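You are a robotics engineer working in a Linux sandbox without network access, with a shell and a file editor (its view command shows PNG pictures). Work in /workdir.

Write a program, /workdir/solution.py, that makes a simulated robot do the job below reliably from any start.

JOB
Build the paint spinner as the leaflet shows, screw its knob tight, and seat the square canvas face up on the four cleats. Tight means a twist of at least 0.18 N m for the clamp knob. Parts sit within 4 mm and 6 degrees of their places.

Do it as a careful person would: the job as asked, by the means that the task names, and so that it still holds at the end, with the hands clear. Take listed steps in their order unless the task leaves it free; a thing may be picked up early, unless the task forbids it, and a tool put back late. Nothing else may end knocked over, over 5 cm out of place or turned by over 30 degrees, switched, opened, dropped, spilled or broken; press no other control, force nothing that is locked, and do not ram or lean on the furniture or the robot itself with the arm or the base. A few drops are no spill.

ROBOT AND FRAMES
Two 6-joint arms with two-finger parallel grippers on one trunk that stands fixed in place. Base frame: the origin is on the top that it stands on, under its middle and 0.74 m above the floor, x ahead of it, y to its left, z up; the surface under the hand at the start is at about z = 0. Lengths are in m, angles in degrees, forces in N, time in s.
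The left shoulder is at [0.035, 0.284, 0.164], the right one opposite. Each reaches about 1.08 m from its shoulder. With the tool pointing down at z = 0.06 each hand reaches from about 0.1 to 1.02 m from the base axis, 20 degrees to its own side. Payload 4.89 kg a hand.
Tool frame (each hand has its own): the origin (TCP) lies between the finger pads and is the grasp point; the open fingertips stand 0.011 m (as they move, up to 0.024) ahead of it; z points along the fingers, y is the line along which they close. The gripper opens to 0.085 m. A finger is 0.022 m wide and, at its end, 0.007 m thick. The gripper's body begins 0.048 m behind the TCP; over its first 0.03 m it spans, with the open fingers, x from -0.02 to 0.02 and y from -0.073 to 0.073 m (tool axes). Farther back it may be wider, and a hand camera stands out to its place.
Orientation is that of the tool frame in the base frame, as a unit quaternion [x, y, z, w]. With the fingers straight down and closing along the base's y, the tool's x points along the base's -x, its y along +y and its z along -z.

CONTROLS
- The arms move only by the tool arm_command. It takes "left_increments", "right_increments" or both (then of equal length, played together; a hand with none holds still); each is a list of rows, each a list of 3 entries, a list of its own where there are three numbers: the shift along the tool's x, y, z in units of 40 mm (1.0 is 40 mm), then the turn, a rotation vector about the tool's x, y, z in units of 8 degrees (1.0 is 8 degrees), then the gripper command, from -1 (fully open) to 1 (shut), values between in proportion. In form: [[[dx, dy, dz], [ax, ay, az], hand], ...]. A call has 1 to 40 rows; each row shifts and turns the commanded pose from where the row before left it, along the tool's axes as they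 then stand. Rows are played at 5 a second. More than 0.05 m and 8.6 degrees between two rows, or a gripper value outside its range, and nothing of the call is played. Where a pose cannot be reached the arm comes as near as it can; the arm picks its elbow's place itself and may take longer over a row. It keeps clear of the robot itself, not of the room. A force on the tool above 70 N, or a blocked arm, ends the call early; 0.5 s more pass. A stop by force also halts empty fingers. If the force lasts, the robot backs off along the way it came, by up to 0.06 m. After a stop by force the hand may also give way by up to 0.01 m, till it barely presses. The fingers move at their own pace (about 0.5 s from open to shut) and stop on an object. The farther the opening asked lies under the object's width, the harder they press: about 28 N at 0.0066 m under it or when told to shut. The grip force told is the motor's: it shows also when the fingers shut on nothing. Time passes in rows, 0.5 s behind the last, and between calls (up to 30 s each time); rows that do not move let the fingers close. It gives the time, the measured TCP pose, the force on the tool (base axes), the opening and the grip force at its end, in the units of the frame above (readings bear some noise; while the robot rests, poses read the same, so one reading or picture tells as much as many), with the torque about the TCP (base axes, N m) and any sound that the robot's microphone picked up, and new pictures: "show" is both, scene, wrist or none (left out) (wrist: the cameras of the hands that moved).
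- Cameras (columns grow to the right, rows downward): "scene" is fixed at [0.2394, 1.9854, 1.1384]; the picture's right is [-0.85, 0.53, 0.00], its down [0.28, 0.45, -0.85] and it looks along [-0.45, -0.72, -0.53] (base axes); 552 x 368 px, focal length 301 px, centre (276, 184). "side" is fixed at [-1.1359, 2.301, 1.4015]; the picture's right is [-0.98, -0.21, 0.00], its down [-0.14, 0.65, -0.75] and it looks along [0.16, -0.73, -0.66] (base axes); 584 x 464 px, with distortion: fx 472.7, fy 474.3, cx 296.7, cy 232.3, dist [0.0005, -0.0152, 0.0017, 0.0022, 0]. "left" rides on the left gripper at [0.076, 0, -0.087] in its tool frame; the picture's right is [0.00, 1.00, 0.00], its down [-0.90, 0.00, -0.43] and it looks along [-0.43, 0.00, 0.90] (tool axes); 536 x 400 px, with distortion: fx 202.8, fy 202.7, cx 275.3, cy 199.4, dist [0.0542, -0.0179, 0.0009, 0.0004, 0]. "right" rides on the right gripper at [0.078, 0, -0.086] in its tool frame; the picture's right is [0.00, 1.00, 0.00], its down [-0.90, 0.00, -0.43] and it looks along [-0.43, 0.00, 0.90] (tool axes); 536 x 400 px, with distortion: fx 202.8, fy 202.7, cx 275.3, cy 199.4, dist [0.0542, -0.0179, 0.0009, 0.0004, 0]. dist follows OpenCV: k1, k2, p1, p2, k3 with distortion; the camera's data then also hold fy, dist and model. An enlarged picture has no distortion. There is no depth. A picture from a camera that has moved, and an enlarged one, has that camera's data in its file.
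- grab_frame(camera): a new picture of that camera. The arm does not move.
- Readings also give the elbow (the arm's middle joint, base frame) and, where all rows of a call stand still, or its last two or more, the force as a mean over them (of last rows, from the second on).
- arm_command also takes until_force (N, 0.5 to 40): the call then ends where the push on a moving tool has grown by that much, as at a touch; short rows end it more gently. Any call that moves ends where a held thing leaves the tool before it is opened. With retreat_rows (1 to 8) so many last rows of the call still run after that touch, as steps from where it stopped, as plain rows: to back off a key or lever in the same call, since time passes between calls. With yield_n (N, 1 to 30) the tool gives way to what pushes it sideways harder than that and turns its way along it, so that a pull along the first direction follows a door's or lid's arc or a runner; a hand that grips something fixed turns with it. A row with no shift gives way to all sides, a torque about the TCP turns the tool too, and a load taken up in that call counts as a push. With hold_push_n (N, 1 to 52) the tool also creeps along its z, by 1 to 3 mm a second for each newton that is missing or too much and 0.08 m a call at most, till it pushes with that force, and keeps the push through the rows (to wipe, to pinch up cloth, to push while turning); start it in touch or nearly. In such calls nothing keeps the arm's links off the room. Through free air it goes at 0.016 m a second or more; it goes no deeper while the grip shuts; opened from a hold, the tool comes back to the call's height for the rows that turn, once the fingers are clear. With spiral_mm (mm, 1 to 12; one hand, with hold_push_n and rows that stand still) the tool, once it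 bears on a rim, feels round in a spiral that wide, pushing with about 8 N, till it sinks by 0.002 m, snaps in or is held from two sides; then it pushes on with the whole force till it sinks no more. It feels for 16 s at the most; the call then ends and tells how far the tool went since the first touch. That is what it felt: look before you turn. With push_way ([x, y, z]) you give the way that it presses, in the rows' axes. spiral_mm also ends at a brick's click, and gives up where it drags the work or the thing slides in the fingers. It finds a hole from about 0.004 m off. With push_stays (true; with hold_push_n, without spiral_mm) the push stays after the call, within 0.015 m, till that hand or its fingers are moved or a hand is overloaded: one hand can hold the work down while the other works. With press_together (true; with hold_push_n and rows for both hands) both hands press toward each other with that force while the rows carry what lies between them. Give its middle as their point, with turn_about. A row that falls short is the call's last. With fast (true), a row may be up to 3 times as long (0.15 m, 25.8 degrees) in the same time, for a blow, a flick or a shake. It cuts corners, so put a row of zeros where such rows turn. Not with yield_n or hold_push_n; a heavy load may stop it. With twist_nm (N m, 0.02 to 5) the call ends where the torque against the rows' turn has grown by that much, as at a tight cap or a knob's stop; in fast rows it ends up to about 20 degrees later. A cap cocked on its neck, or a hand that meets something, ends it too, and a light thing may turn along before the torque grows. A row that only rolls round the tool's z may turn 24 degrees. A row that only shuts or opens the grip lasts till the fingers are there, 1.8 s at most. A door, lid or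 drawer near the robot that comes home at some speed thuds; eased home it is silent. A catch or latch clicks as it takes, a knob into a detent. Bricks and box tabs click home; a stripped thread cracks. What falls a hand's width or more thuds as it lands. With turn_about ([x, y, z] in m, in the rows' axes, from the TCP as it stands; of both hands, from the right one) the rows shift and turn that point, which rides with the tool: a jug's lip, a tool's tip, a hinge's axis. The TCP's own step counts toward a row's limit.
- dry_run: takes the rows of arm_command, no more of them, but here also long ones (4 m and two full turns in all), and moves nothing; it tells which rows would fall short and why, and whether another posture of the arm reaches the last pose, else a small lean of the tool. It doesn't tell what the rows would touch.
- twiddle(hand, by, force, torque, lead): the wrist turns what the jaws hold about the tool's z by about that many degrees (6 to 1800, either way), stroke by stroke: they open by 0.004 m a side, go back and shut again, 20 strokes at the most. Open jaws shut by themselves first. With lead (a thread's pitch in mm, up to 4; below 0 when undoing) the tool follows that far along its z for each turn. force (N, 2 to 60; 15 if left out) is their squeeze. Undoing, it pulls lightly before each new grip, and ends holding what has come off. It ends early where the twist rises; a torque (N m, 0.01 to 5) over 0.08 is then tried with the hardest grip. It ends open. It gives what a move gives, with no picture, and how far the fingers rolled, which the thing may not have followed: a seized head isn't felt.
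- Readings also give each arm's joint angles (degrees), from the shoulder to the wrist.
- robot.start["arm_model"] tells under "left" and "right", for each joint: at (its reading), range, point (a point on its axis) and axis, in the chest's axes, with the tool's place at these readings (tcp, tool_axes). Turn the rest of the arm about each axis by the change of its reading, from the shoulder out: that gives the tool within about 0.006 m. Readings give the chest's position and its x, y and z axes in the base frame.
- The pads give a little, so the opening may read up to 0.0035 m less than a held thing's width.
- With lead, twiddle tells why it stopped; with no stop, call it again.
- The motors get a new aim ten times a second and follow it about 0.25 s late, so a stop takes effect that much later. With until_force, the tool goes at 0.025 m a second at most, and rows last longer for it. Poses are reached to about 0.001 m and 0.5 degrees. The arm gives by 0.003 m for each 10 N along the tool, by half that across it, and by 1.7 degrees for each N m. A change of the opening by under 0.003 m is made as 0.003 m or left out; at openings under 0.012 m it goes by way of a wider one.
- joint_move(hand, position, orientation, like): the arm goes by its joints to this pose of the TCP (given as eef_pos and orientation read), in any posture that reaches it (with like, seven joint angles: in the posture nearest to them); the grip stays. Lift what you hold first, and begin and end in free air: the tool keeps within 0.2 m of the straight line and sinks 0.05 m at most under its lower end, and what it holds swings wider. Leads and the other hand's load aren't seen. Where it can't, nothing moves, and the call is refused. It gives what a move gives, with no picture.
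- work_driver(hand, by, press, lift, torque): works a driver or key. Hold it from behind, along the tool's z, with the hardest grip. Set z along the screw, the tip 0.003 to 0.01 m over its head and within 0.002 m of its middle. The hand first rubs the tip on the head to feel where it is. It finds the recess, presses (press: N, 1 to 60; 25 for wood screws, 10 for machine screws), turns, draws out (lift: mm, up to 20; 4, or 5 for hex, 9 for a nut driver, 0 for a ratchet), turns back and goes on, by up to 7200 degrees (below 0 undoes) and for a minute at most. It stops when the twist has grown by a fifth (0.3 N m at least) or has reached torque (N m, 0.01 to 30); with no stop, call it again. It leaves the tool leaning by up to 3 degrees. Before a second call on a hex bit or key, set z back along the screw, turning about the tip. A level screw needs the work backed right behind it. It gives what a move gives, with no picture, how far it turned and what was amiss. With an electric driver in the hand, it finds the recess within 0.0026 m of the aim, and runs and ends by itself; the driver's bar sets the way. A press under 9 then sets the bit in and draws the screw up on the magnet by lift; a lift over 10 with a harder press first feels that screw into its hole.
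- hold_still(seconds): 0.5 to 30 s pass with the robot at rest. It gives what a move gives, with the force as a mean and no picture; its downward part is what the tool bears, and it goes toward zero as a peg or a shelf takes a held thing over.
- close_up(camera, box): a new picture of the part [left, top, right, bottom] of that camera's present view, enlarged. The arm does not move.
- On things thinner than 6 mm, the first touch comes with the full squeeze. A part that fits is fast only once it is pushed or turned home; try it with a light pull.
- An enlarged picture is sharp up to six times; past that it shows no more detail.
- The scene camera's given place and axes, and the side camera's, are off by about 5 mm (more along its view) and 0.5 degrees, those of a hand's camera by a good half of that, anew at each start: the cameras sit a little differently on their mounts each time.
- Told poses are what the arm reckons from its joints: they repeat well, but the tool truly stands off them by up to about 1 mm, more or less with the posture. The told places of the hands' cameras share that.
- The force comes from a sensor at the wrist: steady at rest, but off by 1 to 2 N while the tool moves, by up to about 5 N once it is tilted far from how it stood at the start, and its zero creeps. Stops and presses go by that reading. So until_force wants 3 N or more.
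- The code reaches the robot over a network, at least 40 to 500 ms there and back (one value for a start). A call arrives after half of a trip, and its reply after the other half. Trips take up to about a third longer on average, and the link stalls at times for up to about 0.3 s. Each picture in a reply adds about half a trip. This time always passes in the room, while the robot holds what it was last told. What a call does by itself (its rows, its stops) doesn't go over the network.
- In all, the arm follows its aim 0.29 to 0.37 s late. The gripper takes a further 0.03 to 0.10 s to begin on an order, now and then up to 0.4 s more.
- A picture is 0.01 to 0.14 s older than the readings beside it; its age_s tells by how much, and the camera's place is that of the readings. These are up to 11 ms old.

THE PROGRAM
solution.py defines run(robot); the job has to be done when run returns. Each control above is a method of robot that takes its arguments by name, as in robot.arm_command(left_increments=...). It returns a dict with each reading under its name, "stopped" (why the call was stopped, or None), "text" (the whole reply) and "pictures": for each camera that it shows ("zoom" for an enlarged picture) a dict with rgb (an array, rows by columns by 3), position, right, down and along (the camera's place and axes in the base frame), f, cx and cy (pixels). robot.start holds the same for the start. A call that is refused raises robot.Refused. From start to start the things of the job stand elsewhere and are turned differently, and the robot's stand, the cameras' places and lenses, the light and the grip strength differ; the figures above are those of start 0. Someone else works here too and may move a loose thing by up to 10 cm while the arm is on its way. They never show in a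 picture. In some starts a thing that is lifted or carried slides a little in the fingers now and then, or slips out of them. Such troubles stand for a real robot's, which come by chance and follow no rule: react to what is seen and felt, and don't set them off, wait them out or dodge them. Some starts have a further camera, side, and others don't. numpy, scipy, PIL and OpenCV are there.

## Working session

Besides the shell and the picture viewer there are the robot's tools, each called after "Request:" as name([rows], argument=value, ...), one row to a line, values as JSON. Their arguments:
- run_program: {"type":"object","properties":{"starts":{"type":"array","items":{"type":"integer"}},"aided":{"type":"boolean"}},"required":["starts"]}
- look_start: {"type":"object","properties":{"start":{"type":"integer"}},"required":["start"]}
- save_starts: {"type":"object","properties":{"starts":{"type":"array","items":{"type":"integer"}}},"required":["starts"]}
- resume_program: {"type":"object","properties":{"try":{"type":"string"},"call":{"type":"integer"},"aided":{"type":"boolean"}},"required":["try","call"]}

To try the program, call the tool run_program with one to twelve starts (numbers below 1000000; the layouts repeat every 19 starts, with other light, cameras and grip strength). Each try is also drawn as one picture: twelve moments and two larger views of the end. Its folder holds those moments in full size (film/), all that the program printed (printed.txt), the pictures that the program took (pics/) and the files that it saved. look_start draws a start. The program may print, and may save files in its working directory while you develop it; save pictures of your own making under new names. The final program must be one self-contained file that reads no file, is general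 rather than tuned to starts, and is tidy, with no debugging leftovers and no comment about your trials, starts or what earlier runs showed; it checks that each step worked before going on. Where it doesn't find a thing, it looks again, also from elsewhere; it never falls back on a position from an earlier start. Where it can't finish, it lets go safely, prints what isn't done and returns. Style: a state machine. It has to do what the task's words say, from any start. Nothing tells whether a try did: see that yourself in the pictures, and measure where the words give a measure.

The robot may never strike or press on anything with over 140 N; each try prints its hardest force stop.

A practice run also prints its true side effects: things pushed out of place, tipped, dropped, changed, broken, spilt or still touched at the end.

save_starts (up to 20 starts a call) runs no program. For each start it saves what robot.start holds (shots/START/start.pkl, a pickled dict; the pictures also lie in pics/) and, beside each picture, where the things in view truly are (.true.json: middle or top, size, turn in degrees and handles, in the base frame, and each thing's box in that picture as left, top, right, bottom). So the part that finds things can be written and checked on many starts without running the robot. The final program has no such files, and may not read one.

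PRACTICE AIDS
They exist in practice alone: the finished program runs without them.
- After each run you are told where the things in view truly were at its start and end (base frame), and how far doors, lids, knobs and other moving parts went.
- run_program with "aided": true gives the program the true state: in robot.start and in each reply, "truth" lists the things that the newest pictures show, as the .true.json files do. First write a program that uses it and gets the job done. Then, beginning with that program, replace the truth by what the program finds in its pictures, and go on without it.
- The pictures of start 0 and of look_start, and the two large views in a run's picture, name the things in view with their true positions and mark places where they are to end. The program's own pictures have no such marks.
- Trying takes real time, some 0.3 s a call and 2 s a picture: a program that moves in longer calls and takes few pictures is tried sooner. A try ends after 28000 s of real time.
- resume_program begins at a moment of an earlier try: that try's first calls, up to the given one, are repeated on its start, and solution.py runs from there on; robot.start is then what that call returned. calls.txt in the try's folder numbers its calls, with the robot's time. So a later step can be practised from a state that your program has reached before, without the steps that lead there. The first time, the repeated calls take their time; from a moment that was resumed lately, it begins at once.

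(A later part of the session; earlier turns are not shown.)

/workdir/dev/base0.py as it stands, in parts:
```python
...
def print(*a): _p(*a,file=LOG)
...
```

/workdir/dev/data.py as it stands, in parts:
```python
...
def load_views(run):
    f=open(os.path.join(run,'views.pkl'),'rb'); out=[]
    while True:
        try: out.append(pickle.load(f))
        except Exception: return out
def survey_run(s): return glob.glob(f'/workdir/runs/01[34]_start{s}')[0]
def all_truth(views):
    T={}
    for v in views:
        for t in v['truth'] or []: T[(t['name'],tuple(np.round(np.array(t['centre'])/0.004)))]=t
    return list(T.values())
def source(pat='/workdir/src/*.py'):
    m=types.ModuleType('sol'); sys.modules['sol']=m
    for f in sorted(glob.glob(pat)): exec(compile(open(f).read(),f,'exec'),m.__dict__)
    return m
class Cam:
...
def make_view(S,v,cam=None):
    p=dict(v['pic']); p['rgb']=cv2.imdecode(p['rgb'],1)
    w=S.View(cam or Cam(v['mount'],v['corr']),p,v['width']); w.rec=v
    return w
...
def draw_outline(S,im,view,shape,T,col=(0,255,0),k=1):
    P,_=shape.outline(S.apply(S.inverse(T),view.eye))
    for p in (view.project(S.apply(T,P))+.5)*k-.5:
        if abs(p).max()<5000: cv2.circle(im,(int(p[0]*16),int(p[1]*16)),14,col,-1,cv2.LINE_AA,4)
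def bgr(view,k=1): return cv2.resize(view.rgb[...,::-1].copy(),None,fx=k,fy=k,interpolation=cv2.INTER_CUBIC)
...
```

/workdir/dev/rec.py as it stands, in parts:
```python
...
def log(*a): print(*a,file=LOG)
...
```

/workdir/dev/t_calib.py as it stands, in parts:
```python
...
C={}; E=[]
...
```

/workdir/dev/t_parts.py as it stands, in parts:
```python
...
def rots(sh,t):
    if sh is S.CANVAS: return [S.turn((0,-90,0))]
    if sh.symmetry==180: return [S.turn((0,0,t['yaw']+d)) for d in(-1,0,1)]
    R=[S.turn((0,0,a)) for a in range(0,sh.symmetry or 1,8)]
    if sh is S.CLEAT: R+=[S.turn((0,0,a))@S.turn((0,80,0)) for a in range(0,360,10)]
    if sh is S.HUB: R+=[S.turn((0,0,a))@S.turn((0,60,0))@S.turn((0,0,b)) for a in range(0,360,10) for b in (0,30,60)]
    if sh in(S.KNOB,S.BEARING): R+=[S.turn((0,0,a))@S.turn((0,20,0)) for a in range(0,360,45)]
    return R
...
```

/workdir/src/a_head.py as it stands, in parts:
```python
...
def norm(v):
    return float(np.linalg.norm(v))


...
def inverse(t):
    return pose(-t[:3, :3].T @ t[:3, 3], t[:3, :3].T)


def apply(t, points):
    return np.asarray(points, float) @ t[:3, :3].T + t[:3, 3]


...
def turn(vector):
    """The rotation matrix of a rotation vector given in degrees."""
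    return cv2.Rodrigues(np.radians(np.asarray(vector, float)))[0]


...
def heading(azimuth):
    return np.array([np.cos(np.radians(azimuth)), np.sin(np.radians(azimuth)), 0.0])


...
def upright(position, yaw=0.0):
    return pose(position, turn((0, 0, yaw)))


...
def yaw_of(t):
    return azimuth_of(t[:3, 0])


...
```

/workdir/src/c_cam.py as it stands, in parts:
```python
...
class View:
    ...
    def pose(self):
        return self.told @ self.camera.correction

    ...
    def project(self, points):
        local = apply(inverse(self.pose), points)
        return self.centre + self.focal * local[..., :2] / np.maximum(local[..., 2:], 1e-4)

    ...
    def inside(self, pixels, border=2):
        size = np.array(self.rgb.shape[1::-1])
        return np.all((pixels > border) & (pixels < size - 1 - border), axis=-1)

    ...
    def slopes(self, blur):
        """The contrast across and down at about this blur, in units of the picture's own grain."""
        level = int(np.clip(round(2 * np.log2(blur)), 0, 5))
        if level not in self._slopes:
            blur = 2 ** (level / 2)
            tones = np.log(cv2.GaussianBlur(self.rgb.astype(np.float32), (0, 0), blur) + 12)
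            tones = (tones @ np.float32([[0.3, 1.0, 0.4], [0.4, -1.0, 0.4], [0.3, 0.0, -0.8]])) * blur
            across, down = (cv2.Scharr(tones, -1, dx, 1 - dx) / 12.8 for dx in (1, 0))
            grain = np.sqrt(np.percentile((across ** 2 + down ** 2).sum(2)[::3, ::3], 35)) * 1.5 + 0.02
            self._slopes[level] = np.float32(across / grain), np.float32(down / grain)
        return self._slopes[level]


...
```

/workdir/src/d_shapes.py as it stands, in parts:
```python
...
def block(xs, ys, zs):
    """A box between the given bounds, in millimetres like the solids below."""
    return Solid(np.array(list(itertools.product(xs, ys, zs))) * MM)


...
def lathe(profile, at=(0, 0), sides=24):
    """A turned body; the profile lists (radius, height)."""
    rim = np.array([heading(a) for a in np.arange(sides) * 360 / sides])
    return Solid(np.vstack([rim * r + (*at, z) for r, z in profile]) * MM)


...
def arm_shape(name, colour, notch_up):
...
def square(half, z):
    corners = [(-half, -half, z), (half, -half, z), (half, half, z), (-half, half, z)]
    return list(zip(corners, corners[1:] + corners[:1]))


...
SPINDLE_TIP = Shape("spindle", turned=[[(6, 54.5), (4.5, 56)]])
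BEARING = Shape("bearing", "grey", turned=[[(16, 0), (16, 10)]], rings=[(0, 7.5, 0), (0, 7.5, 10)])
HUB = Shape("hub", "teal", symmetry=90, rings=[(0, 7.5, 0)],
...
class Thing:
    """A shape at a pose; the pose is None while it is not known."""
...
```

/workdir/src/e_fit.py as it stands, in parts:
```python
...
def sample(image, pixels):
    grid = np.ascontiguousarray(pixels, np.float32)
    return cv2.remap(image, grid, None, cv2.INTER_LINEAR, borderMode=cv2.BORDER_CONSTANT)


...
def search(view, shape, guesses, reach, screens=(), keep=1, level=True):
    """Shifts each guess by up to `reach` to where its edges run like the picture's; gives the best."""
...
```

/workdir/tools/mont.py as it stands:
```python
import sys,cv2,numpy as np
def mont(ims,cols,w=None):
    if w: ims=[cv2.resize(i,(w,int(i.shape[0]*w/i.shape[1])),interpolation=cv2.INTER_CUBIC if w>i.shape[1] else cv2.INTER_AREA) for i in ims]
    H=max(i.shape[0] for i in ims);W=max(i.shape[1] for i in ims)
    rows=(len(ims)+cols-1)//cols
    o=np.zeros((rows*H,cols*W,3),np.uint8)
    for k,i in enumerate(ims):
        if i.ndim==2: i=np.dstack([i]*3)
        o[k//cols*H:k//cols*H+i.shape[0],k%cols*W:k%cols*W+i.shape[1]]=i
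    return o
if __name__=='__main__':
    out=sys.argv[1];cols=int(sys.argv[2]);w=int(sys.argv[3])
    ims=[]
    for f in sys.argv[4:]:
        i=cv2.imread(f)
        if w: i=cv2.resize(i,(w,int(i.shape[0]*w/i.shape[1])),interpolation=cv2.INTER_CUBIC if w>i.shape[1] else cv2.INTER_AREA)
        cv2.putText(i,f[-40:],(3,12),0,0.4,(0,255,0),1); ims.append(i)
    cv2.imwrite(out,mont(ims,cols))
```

View /tmp/m.png

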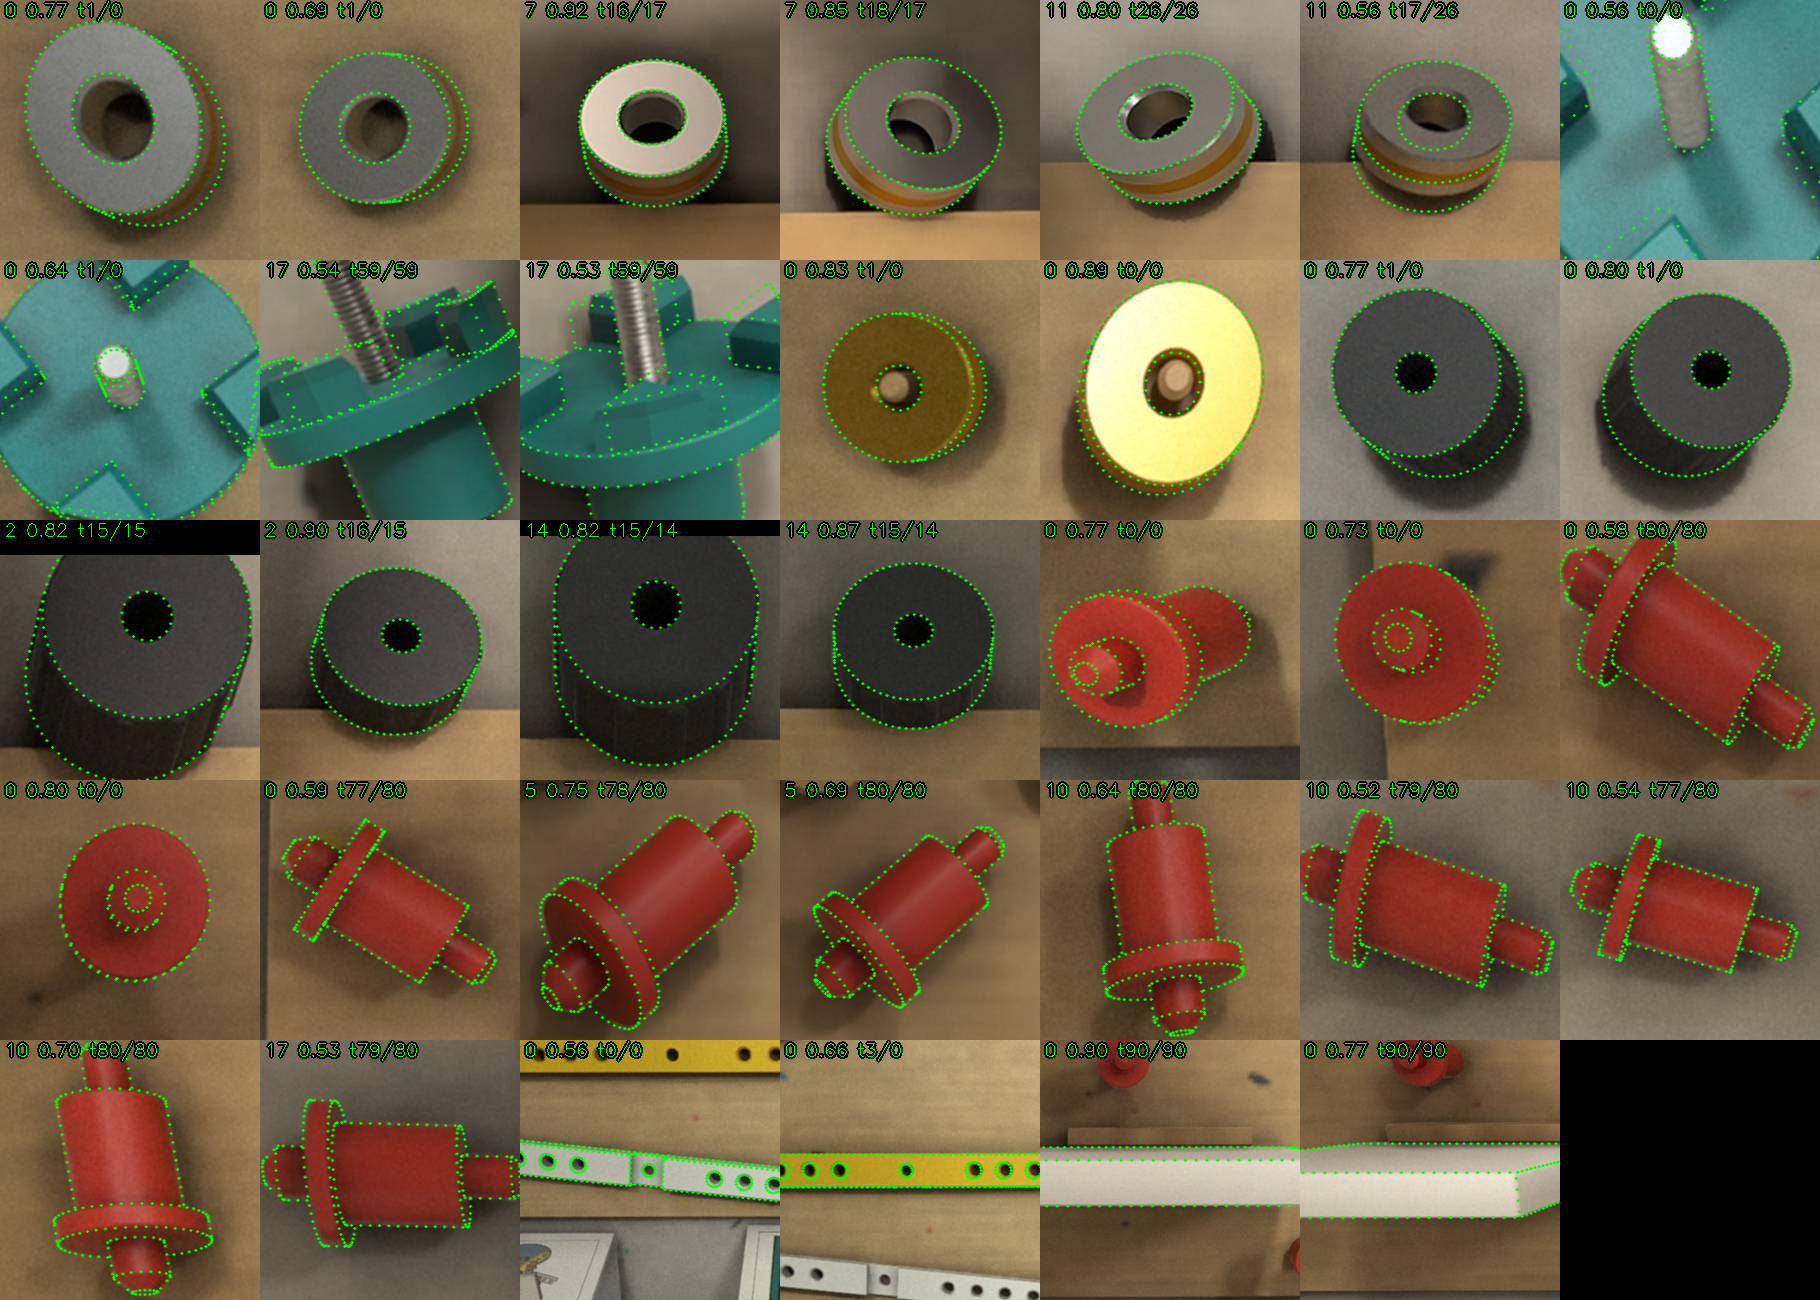

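```bash
cd /workdir && cat > dev/t_dims.py <<'E'
import sys,time,pickle; sys.path.insert(0,'/workdir/dev')
from data import *
S=source(); C=pickle.load(open('/workdir/dev/corr.pkl','rb'))
Shape,Solid,MM=S.Shape,S.Solid,1e-3
def bearing(r,h,c,rh,b0,b1): return Shape('b',turned=[[(r-c,0),(r,c),(r,h-c),(r-c,h)]],rings=[(0,rh,0),(0,rh,h),(0,r,b0),(0,r,b1)])
def washer(r,h,rh): return Shape('w',turned=[[(r,0),(r,h)]],rings=[(0,rh,h)])
def knob(r,z0,h,rh): return Shape('k',turned=[[(9,0),(9,z0)],[(r,z0),(r,h)]],rings=[(0,rh,h)])
def cleat(r0,z0,rp,z1,rb,z2,rf,z3,rn,z4,rt,z5): return Shape('c',turned=[[(r0,0),(rp,z0),(rp,z1)],[(rb,z1),(rb,z2)],[(rf,z2),(rf,z3)],[(rn,z3),(rn,z4),(rt,z5)]])
def hub(rb,z0,rd,z1,rs,z2,rt,z3,i0,o0,z4,i1,o1,z5):
    return Shape('h',turned=[[(rb,0),(rb,z0)],[(rd,z0),(rd,z1)],[(rs,z1),(rs,z2),(rt,z3)]],blocks=[Solid(np.array([(a*x,b*y,z) for i,o,z in((i0,o0,z1),(i0,o0,z4),(i1,o1,z5)) for x,y in((i,i),(i,o),(o,i))])*MM) for a in(-1,1) for b in(-1,1)])
def canvas(a,h): return Shape('c',blocks=[S.block((-a,a),(-a,a),(0,h))])
M={'thrust bearing':(S.BEARING,bearing,[16,10,.5,7.5,3,7]),'brass washer':(S.WASHER,washer,[15.5,4,5.5]),'clamp knob':(S.KNOB,knob,[17.5,4,16,4.2]),
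 'canvas cleat':(S.CLEAT,cleat,[2.75,1.5,3.95,11,9.5,34,13.5,38.5,5,45.3,2.25,48.3]),'spinner hub':(S.HUB,hub,[15,25,29,32,4,58.5,3,59.5,11.5,26.5,40,14,24,42.5]),'square canvas':(S.CANVAS,canvas,[76,17])}
exec(open('/workdir/dev/t_parts.py').read().split('SH=')[1].split('\n',1)[1].split('ims=[]')[0])
def tune(make,x,items,lee):
    def score(x):
        sh=make(*x); F=[S.Fit(v,sh,g,lee,sc,reach=0) for v,g,sc in items]; return np.mean([f.share for f in F]),F
    x=np.array(x,float); best,F=score(x); b0=best
    for st in(.8,.4,.2):
        for i in range(len(x)):
            for d in(st,-st):
                ok=False
                while 1:
                    y=x.copy(); y[i]+=d
                    if y[i]<=0.05: break
                    try: sc,F2=score(y)
                    except Exception: break
                    if sc>best+3e-4: best,x,F,ok=sc,y,F2,True
                    else: break
                if ok: break
    print(make.__name__,'%.3f->%.3f'%(b0,best),dict(zip(make.__code__.co_varnames,np.round(x,2).tolist())),flush=True)
if __name__=='__main__':
  for name in sys.argv[1].split(','):
    sh,make,x=M[name]; items=[]; sh2=make(*x)
    for s in ((0,5,10,17,1) if 'cleat' in name else (17,1,2) if 'hub' in name else (7,11,2,14,0,1,3)):
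        R=load_views(survey_run(s)); T=all_truth(R)
        for r in [r for r in R if r['tag']=='zoom:'+name]:
            v=make_view(S,r,Cam(r['mount'],C[s,r['hand']]))
            t=min((t for t in T if t['name']==name),key=lambda t:np.linalg.norm(v.project(t['centre'])-(268,200))); c=np.array(t['centre'])
            G=S.search(v,sh2,[S.pose(c-Q@sh.middle,Q) for Q in rots(sh,t)],0.005,keep=3)
            f=max((S.Fit([v],sh2,g,(.003,.003,.0005,4,4,6)) for g in G),key=lambda f:f.share); items.append(([v],f.pose,()))
    tune(make,x,items,(.003,.003,.0005,1,1,6))
E
export OMP_NUM_THREADS=1 OPENBLAS_NUM_THREADS=1; (python3 dev/t_dims.py "thrust bearing,brass washer,clamp knob,spinner hub" &  python3 dev/t_dims.py "canvas cleat,square canvas"; wait); ls runs/006_start1/pics | grep -c zoom; ls runs/00[3-9]*/pics/*zoom.png runs/01[01]*/pics/*zoom.png | cut -d/ -f2 | uniq -c
```

```text
bearing 0.764->0.808 {'r': 15.8, 'h': 10.2, 'c': 0.1, 'rh': 7.1, 'b0': 3.2, 'b1': 6.4}
washer 0.865->0.880 {'r': 15.5, 'h': 3.2, 'rh': 4.7}
knob 0.817->0.820 {'r': 17.5, 'z0': 4.0, 'h': 16.0, 'rh': 4.0}
cleat 0.709->0.770 {'r0': 1.15, 'z0': 1.7, 'rp': 3.75, 'z1': 11.2, 'rb': 9.1, 'z2': 34.4, 'rf': 13.3, 'z3': 38.1, 'rn': 4.8, 'z4': 45.3, 'rt': 1.85, 'z5': 48.3}
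canvas 0.833->0.855 {'a': 75.2, 'h': 17.0}
hub 0.620->0.745 {'rb': 14.6, 'z0': 25.8, 'rd': 29.0, 'z1': 32.0, 'rs': 4.0, 'z2': 58.5, 'rt': 3.2, 'z3': 59.5, 'i0': 11.5, 'o0': 25.9, 'z4': 39.6, 'i1': 13.2, 'o1': 26.4, 'z5': 42.5}
42
     10 004_start1
     18 005_start1
     21 006_start1
     10 007_start1
      9 009_start1
      6 010_start1
      8 011_start1
```

```bash
cd /workdir && python3 - <<'E'
s=open('src/d_shapes.py').read()
a=s.index('BEARING = '); b=s.index('MAST = ')
s=s[:a]+'''BEARING = Shape("bearing", "grey", turned=[[(15.9, 0), (15.9, 10)]],
                rings=[(0, 7.2, 0), (0, 15.9, 3.4), (0, 15.9, 6.6), (0, 7.2, 10)])
LUG = np.array([(x, y, z) for near, z in ((11.5, 32), (11.5, 39.7), (13.3, 42.5))
                for x, y in ((near, near), (near, 26.1), (26.1, near))]) * MM
HUB = Shape("hub", "teal", symmetry=90, rings=[(0, 7.5, 0)],
            turned=[[(14.8, 0), (14.8, 25.5)], [(29, 25.5), (29, 32)], [(4, 32), (4, 58.5), (3.1, 59.5)]],
            blocks=[Solid(LUG * (a, b, 1)) for a in (-1, 1) for b in (-1, 1)])
LOWER_ARM = arm_shape("lower arm", "white", notch_up=True)
UPPER_ARM = arm_shape("upper arm", "yellow", notch_up=False)
WASHER = Shape("washer", "brass", turned=[[(15.5, 0), (15.5, 4)]], rings=[(0, 4.7, 0), (0, 4.7, 4)])
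KNOB = Shape("knob", "black", turned=[[(9, 0), (9, 4)], [(17.5, 4), (17.5, 16)]], rings=[(0, 5.2, 0), (0, 4.1, 16)])
CLEAT = Shape("cleat", "red", turned=[[(2.5, 0), (3.9, 1.7), (3.9, 11)], [(9.3, 11), (9.3, 34.3)],
                                      [(13.4, 34.3), (13.4, 38.3)], [(4.9, 38.3), (4.9, 45.3), (2.1, 48.3)]])
CANVAS = Shape("canvas", "white", symmetry=90, blocks=[block((-75.6, 75.6), (-75.6, 75.6), (0, 17))],
               lines=square(55, 0))

'''+s[b:]
open('src/d_shapes.py','w').write(s)
s=open('src/c_cam.py').read()
s=s.replace("tones = np.log(cv2.GaussianBlur(self.rgb.astype(np.float32), (0, 0), blur) + 12)","tones = cv2.GaussianBlur(np.log(self.rgb.astype(np.float32) + 12), (0, 0), blur)")
open('src/c_cam.py','w').write(s)
E
python3 dev/t_calib.py | tail -3
cat >> dev/data.py <<'E'
def true_things(S,T):
    SH={'spinner foot':S.FOOT,'thrust bearing':S.BEARING,'spinner hub':S.HUB,'brass washer':S.WASHER,'clamp knob':S.KNOB,'canvas cleat':S.CLEAT,'lower arm':S.LOWER_ARM,'upper arm':S.UPPER_ARM,'square canvas':S.CANVAS}
    out=[]
    for t in T:
        if t['name'] in SH:
            sh=SH[t['name']]; Q=S.turn((0,0,t['yaw']))
            if sh is S.CANVAS and t['tilt']>80: Q=S.turn((0,0,t['yaw']+90))@S.turn((0,-90,0))
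            th=S.Thing(sh,S.pose(t['centre']-Q@sh.middle,Q)); th.truth=t; out.append(th)
    return out
E
cat > /tmp/t.py <<'E'
import sys,time,pickle; sys.path.insert(0,'/workdir/dev')
from data import *
S=source(); C=pickle.load(open('/workdir/dev/corr.pkl','rb'))
D={}
for s in range(19):
    R=load_views(survey_run(s)); T=all_truth(R); TT=true_things(S,T); B=np.array([t for t in T if t['name']=='spinner board'][0]['centre'])
    for r in [r for r in R if r['tag']=='survey']:
        v=make_view(S,r,Cam(r['mount'],C[s,r['hand']])); rgb=cv2.GaussianBlur(v.rgb,(0,0),0.8); hsv=cv2.cvtColor(rgb.astype(np.float32)/255,cv2.COLOR_RGB2HSV); hsv[...,0]=(hsv[...,0]+60)%360-60
        vis=[t['name'] for t in r['truth']]
        def add(n,P):
            p=v.project(P)
            if v.inside(p).all(): D.setdefault(n,[]).append(np.median(S.sample(hsv,p[None])[0],0))
        A=np.array([S.heading(a) for a in range(0,360,30)])
        for t in TT:
            if t.truth['name'] not in vis: continue
            if t.shape is S.CANVAS: add('canvas top',t.middle+np.outer(np.linspace(-.06,.06,9),(0,1,0))+(0,0,.076)); continue
            if t.truth['tilt']>3: continue
            rr,z={'foot':(40,15),'bearing':(11.5,10),'hub':(20,33),'washer':(11,4),'knob':(11,16),'cleat':(8,38),'lower arm':(6,12),'upper arm':(6,12)}[t.name]
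            add(t.name,S.apply(t.pose,(A*rr+(28*('arm' in t.name),0,z))*1e-3))
        for y in (-.3,-.1,.1,.3):
            add('board',B+(-0.08,y,-.008)+A*0.05); add('table',np.array((B[0]-0.21,y*0.7,0))+A*0.035)
np.set_printoptions(precision=2)
for n,d in D.items(): d=np.array(d); print('%-10s'%n,len(d),*[np.percentile(d[:,k],(0,3,50,97,100)).round(2 if k else 0) for k in range(3)])
E
python3 /tmp/t.py
```

```text
std [0.56 0.56 0.03 2.36 1.56 3.42 0.16 0.16 0.17 0.02 0.06]
max [1.29 1.46 0.06 5.79 4.54 7.06 0.44 0.4  0.39 0.13 0.92]
L-R [0.67 0.56 0.05] [1.37 1.37 0.09] 0.6686928479821828
bearing    73 [  0.   4.  39. 213. 228.] [0.   0.   0.06 0.17 0.19] [0.38 0.4  0.73 1.   1.  ]
hub        55 [156. 164. 176. 184. 185.] [0.25 0.29 0.42 0.57 0.6 ] [0.29 0.34 0.44 0.59 0.61]
lower arm  58 [ 0. 25. 42. 76. 83.] [0.   0.02 0.11 0.17 0.18] [0.71 0.73 0.93 1.   1.  ]
upper arm  42 [42. 42. 45. 47. 47.] [0.7  0.71 0.79 0.85 0.85] [0.7  0.71 0.82 0.93 0.97]
board      254 [31. 33. 35. 38. 50.] [0.33 0.35 0.43 0.49 0.51] [0.4  0.45 0.68 0.83 0.88]
table      227 [31. 32. 38. 47. 48.] [0.05 0.06 0.16 0.24 0.26] [0.41 0.51 0.62 0.75 0.83]
washer     106 [37. 38. 41. 59. 60.] [0.01 0.34 0.77 0.84 0.88] [0.24 0.35 0.65 1.   1.  ]
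knob       53 [-16.   8.  38. 219. 225.] [0.01 0.02 0.07 0.18 0.19] [0.12 0.13 0.28 0.43 0.46]
foot       43 [208. 208. 211. 215. 215.] [0.26 0.29 0.36 0.41 0.42] [0.28 0.28 0.35 0.41 0.42]
cleat      170 [3. 4. 6. 8. 9.] [0.57 0.65 0.76 0.81 0.83] [0.25 0.29 0.56 0.73 0.78]
canvas top 23 [33. 34. 39. 51. 52.] [0.02 0.03 0.13 0.18 0.18] [0.69 0.74 0.84 0.95 0.96]
```

```bash
cd /workdir && cat > /tmp/t.py <<'E'
import sys,time,pickle; sys.path.insert(0,'/workdir/dev')
from data import *
S=source(); C=pickle.load(open('/workdir/dev/corr.pkl','rb'))
sys.argv=['','']; import t_dims
S=t_dims.S
def board(a,b,h): return S.Shape('b',blocks=[S.block((-a,a),(-b,b),(0,h))])
def bush(x,y0,dy,r,h): return S.Shape('b',blocks=[S.lathe([(r,9),(r,h)],at=(-x,-y0-k*dy),sides=12) for k in range(4)])
items=[];it2=[]
for s in (4,6,12,11):
    R=load_views(survey_run(s)); T=all_truth(R); t=[t for t in T if t['name']=='spinner board'][0]; B=np.array(t['centre']); B[2]=0
    V=[make_view(S,r,Cam(r['mount'],C[s,r['hand']])) for r in R if r['tag'] in('survey','zoom:square canvas')]
    f=S.Fit(V,board(165,410,9),S.upright(B,t['yaw']+90),(.01,.01,0,0,0,2),reach=0.005); print(f.pose[:3,3]-B,S.yaw_of(f.pose),f.share,t['size'])
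    out=[]
    for sh,xy in [(S.Shape('',turned=[[(12,9),(12,20)]],rings=[(0,4.5,20)]),(-.035,y)) for y in(-.17,-.227,-.283,-.34)]+[(S.Shape('',turned=[[(5.5,9),(5.5,34)]]),(-.11,.29)),(S.Shape('',turned=[[(15.5,17),(15.5,21)]]),(-.11,-.18))]:
        g=f.pose@S.pose((*xy,0)); v=min(V,key=lambda v:np.linalg.norm(v.project(g[:3,3])-(268,200)))
        g=S.search(v,sh,[g],0.015)[0]; q=S.Fit(V,sh,g,(.005,.005,.003,0,0,0)); out.append(np.r_[(S.inverse(f.pose)@q.pose)[:3,3]*1e3,q.share*100].round().astype(int).tolist())
    print(out)
    if s==4: BP=f.pose
V=[make_view(S,v,Cam(v['mount'],C[4,v['hand']])) for v in load_views('/workdir/runs/016_start4')]
rack=S.Shape('',blocks=[S.block((85+a*9.5,85+a*17.5),(-300,-200),(9,34)) for a in(-1,1)])
R=load_views(survey_run(4)); ims=[]
for v in [V[4]]+[make_view(S,r,Cam(r['mount'],C[4,r['hand']])) for r in R if r['tag']=='zoom:square canvas'][:1]:
    im=bgr(v,1.6); draw_outline(S,im,v,rack,BP,k=1.6); ims.append(im[200:])
cv2.imwrite('/tmp/m.png',mont(ims,2))
E
python3 /tmp/t.py
```

```text
[0.0004 0.0008 0.    ] 0.048323430302899976 0.7785521507168741 [0.82, 0.33, 0.034]
[[-24, -170, -1, 33], [-30, -226, 1, 61], [-30, -281, 2, 48], [-30, -335, 1, 62], [-100, 290, -1, 29], [-110, -180, 0, 71]]
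[-0.0002  0.0018  0.    ] 0.001262837339108024 0.8199708858208861 [0.82, 0.33, 0.034]
[[-24, -170, 0, 36], [-30, -225, 0, 67], [-30, -280, 0, 55], [-30, -335, 1, 68], [-99, 289, -3, 40], [-110, -180, -1, 72]]
[-0.001   0.0009  0.    ] 0.6462346697785029 0.8452411657395947 [0.82, 0.33, 0.034]
[[-30, -171, 2, 54], [-30, -225, 1, 65], [-30, -280, 1, 66], [-30, -335, 0, 77], [-100, 289, 0, 34], [-110, -180, 0, 69]]
[-0.001   0.0004  0.    ] 0.3113498548646852 0.8332208298900674 [0.82, 0.33, 0.034]
[[-30, -170, 2, 54], [-30, -224, 1, 74], [-30, -279, 1, 65], [-30, -334, 1, 72], [-91, 297, -3, 24], [-110, -179, 0, 63]]
```

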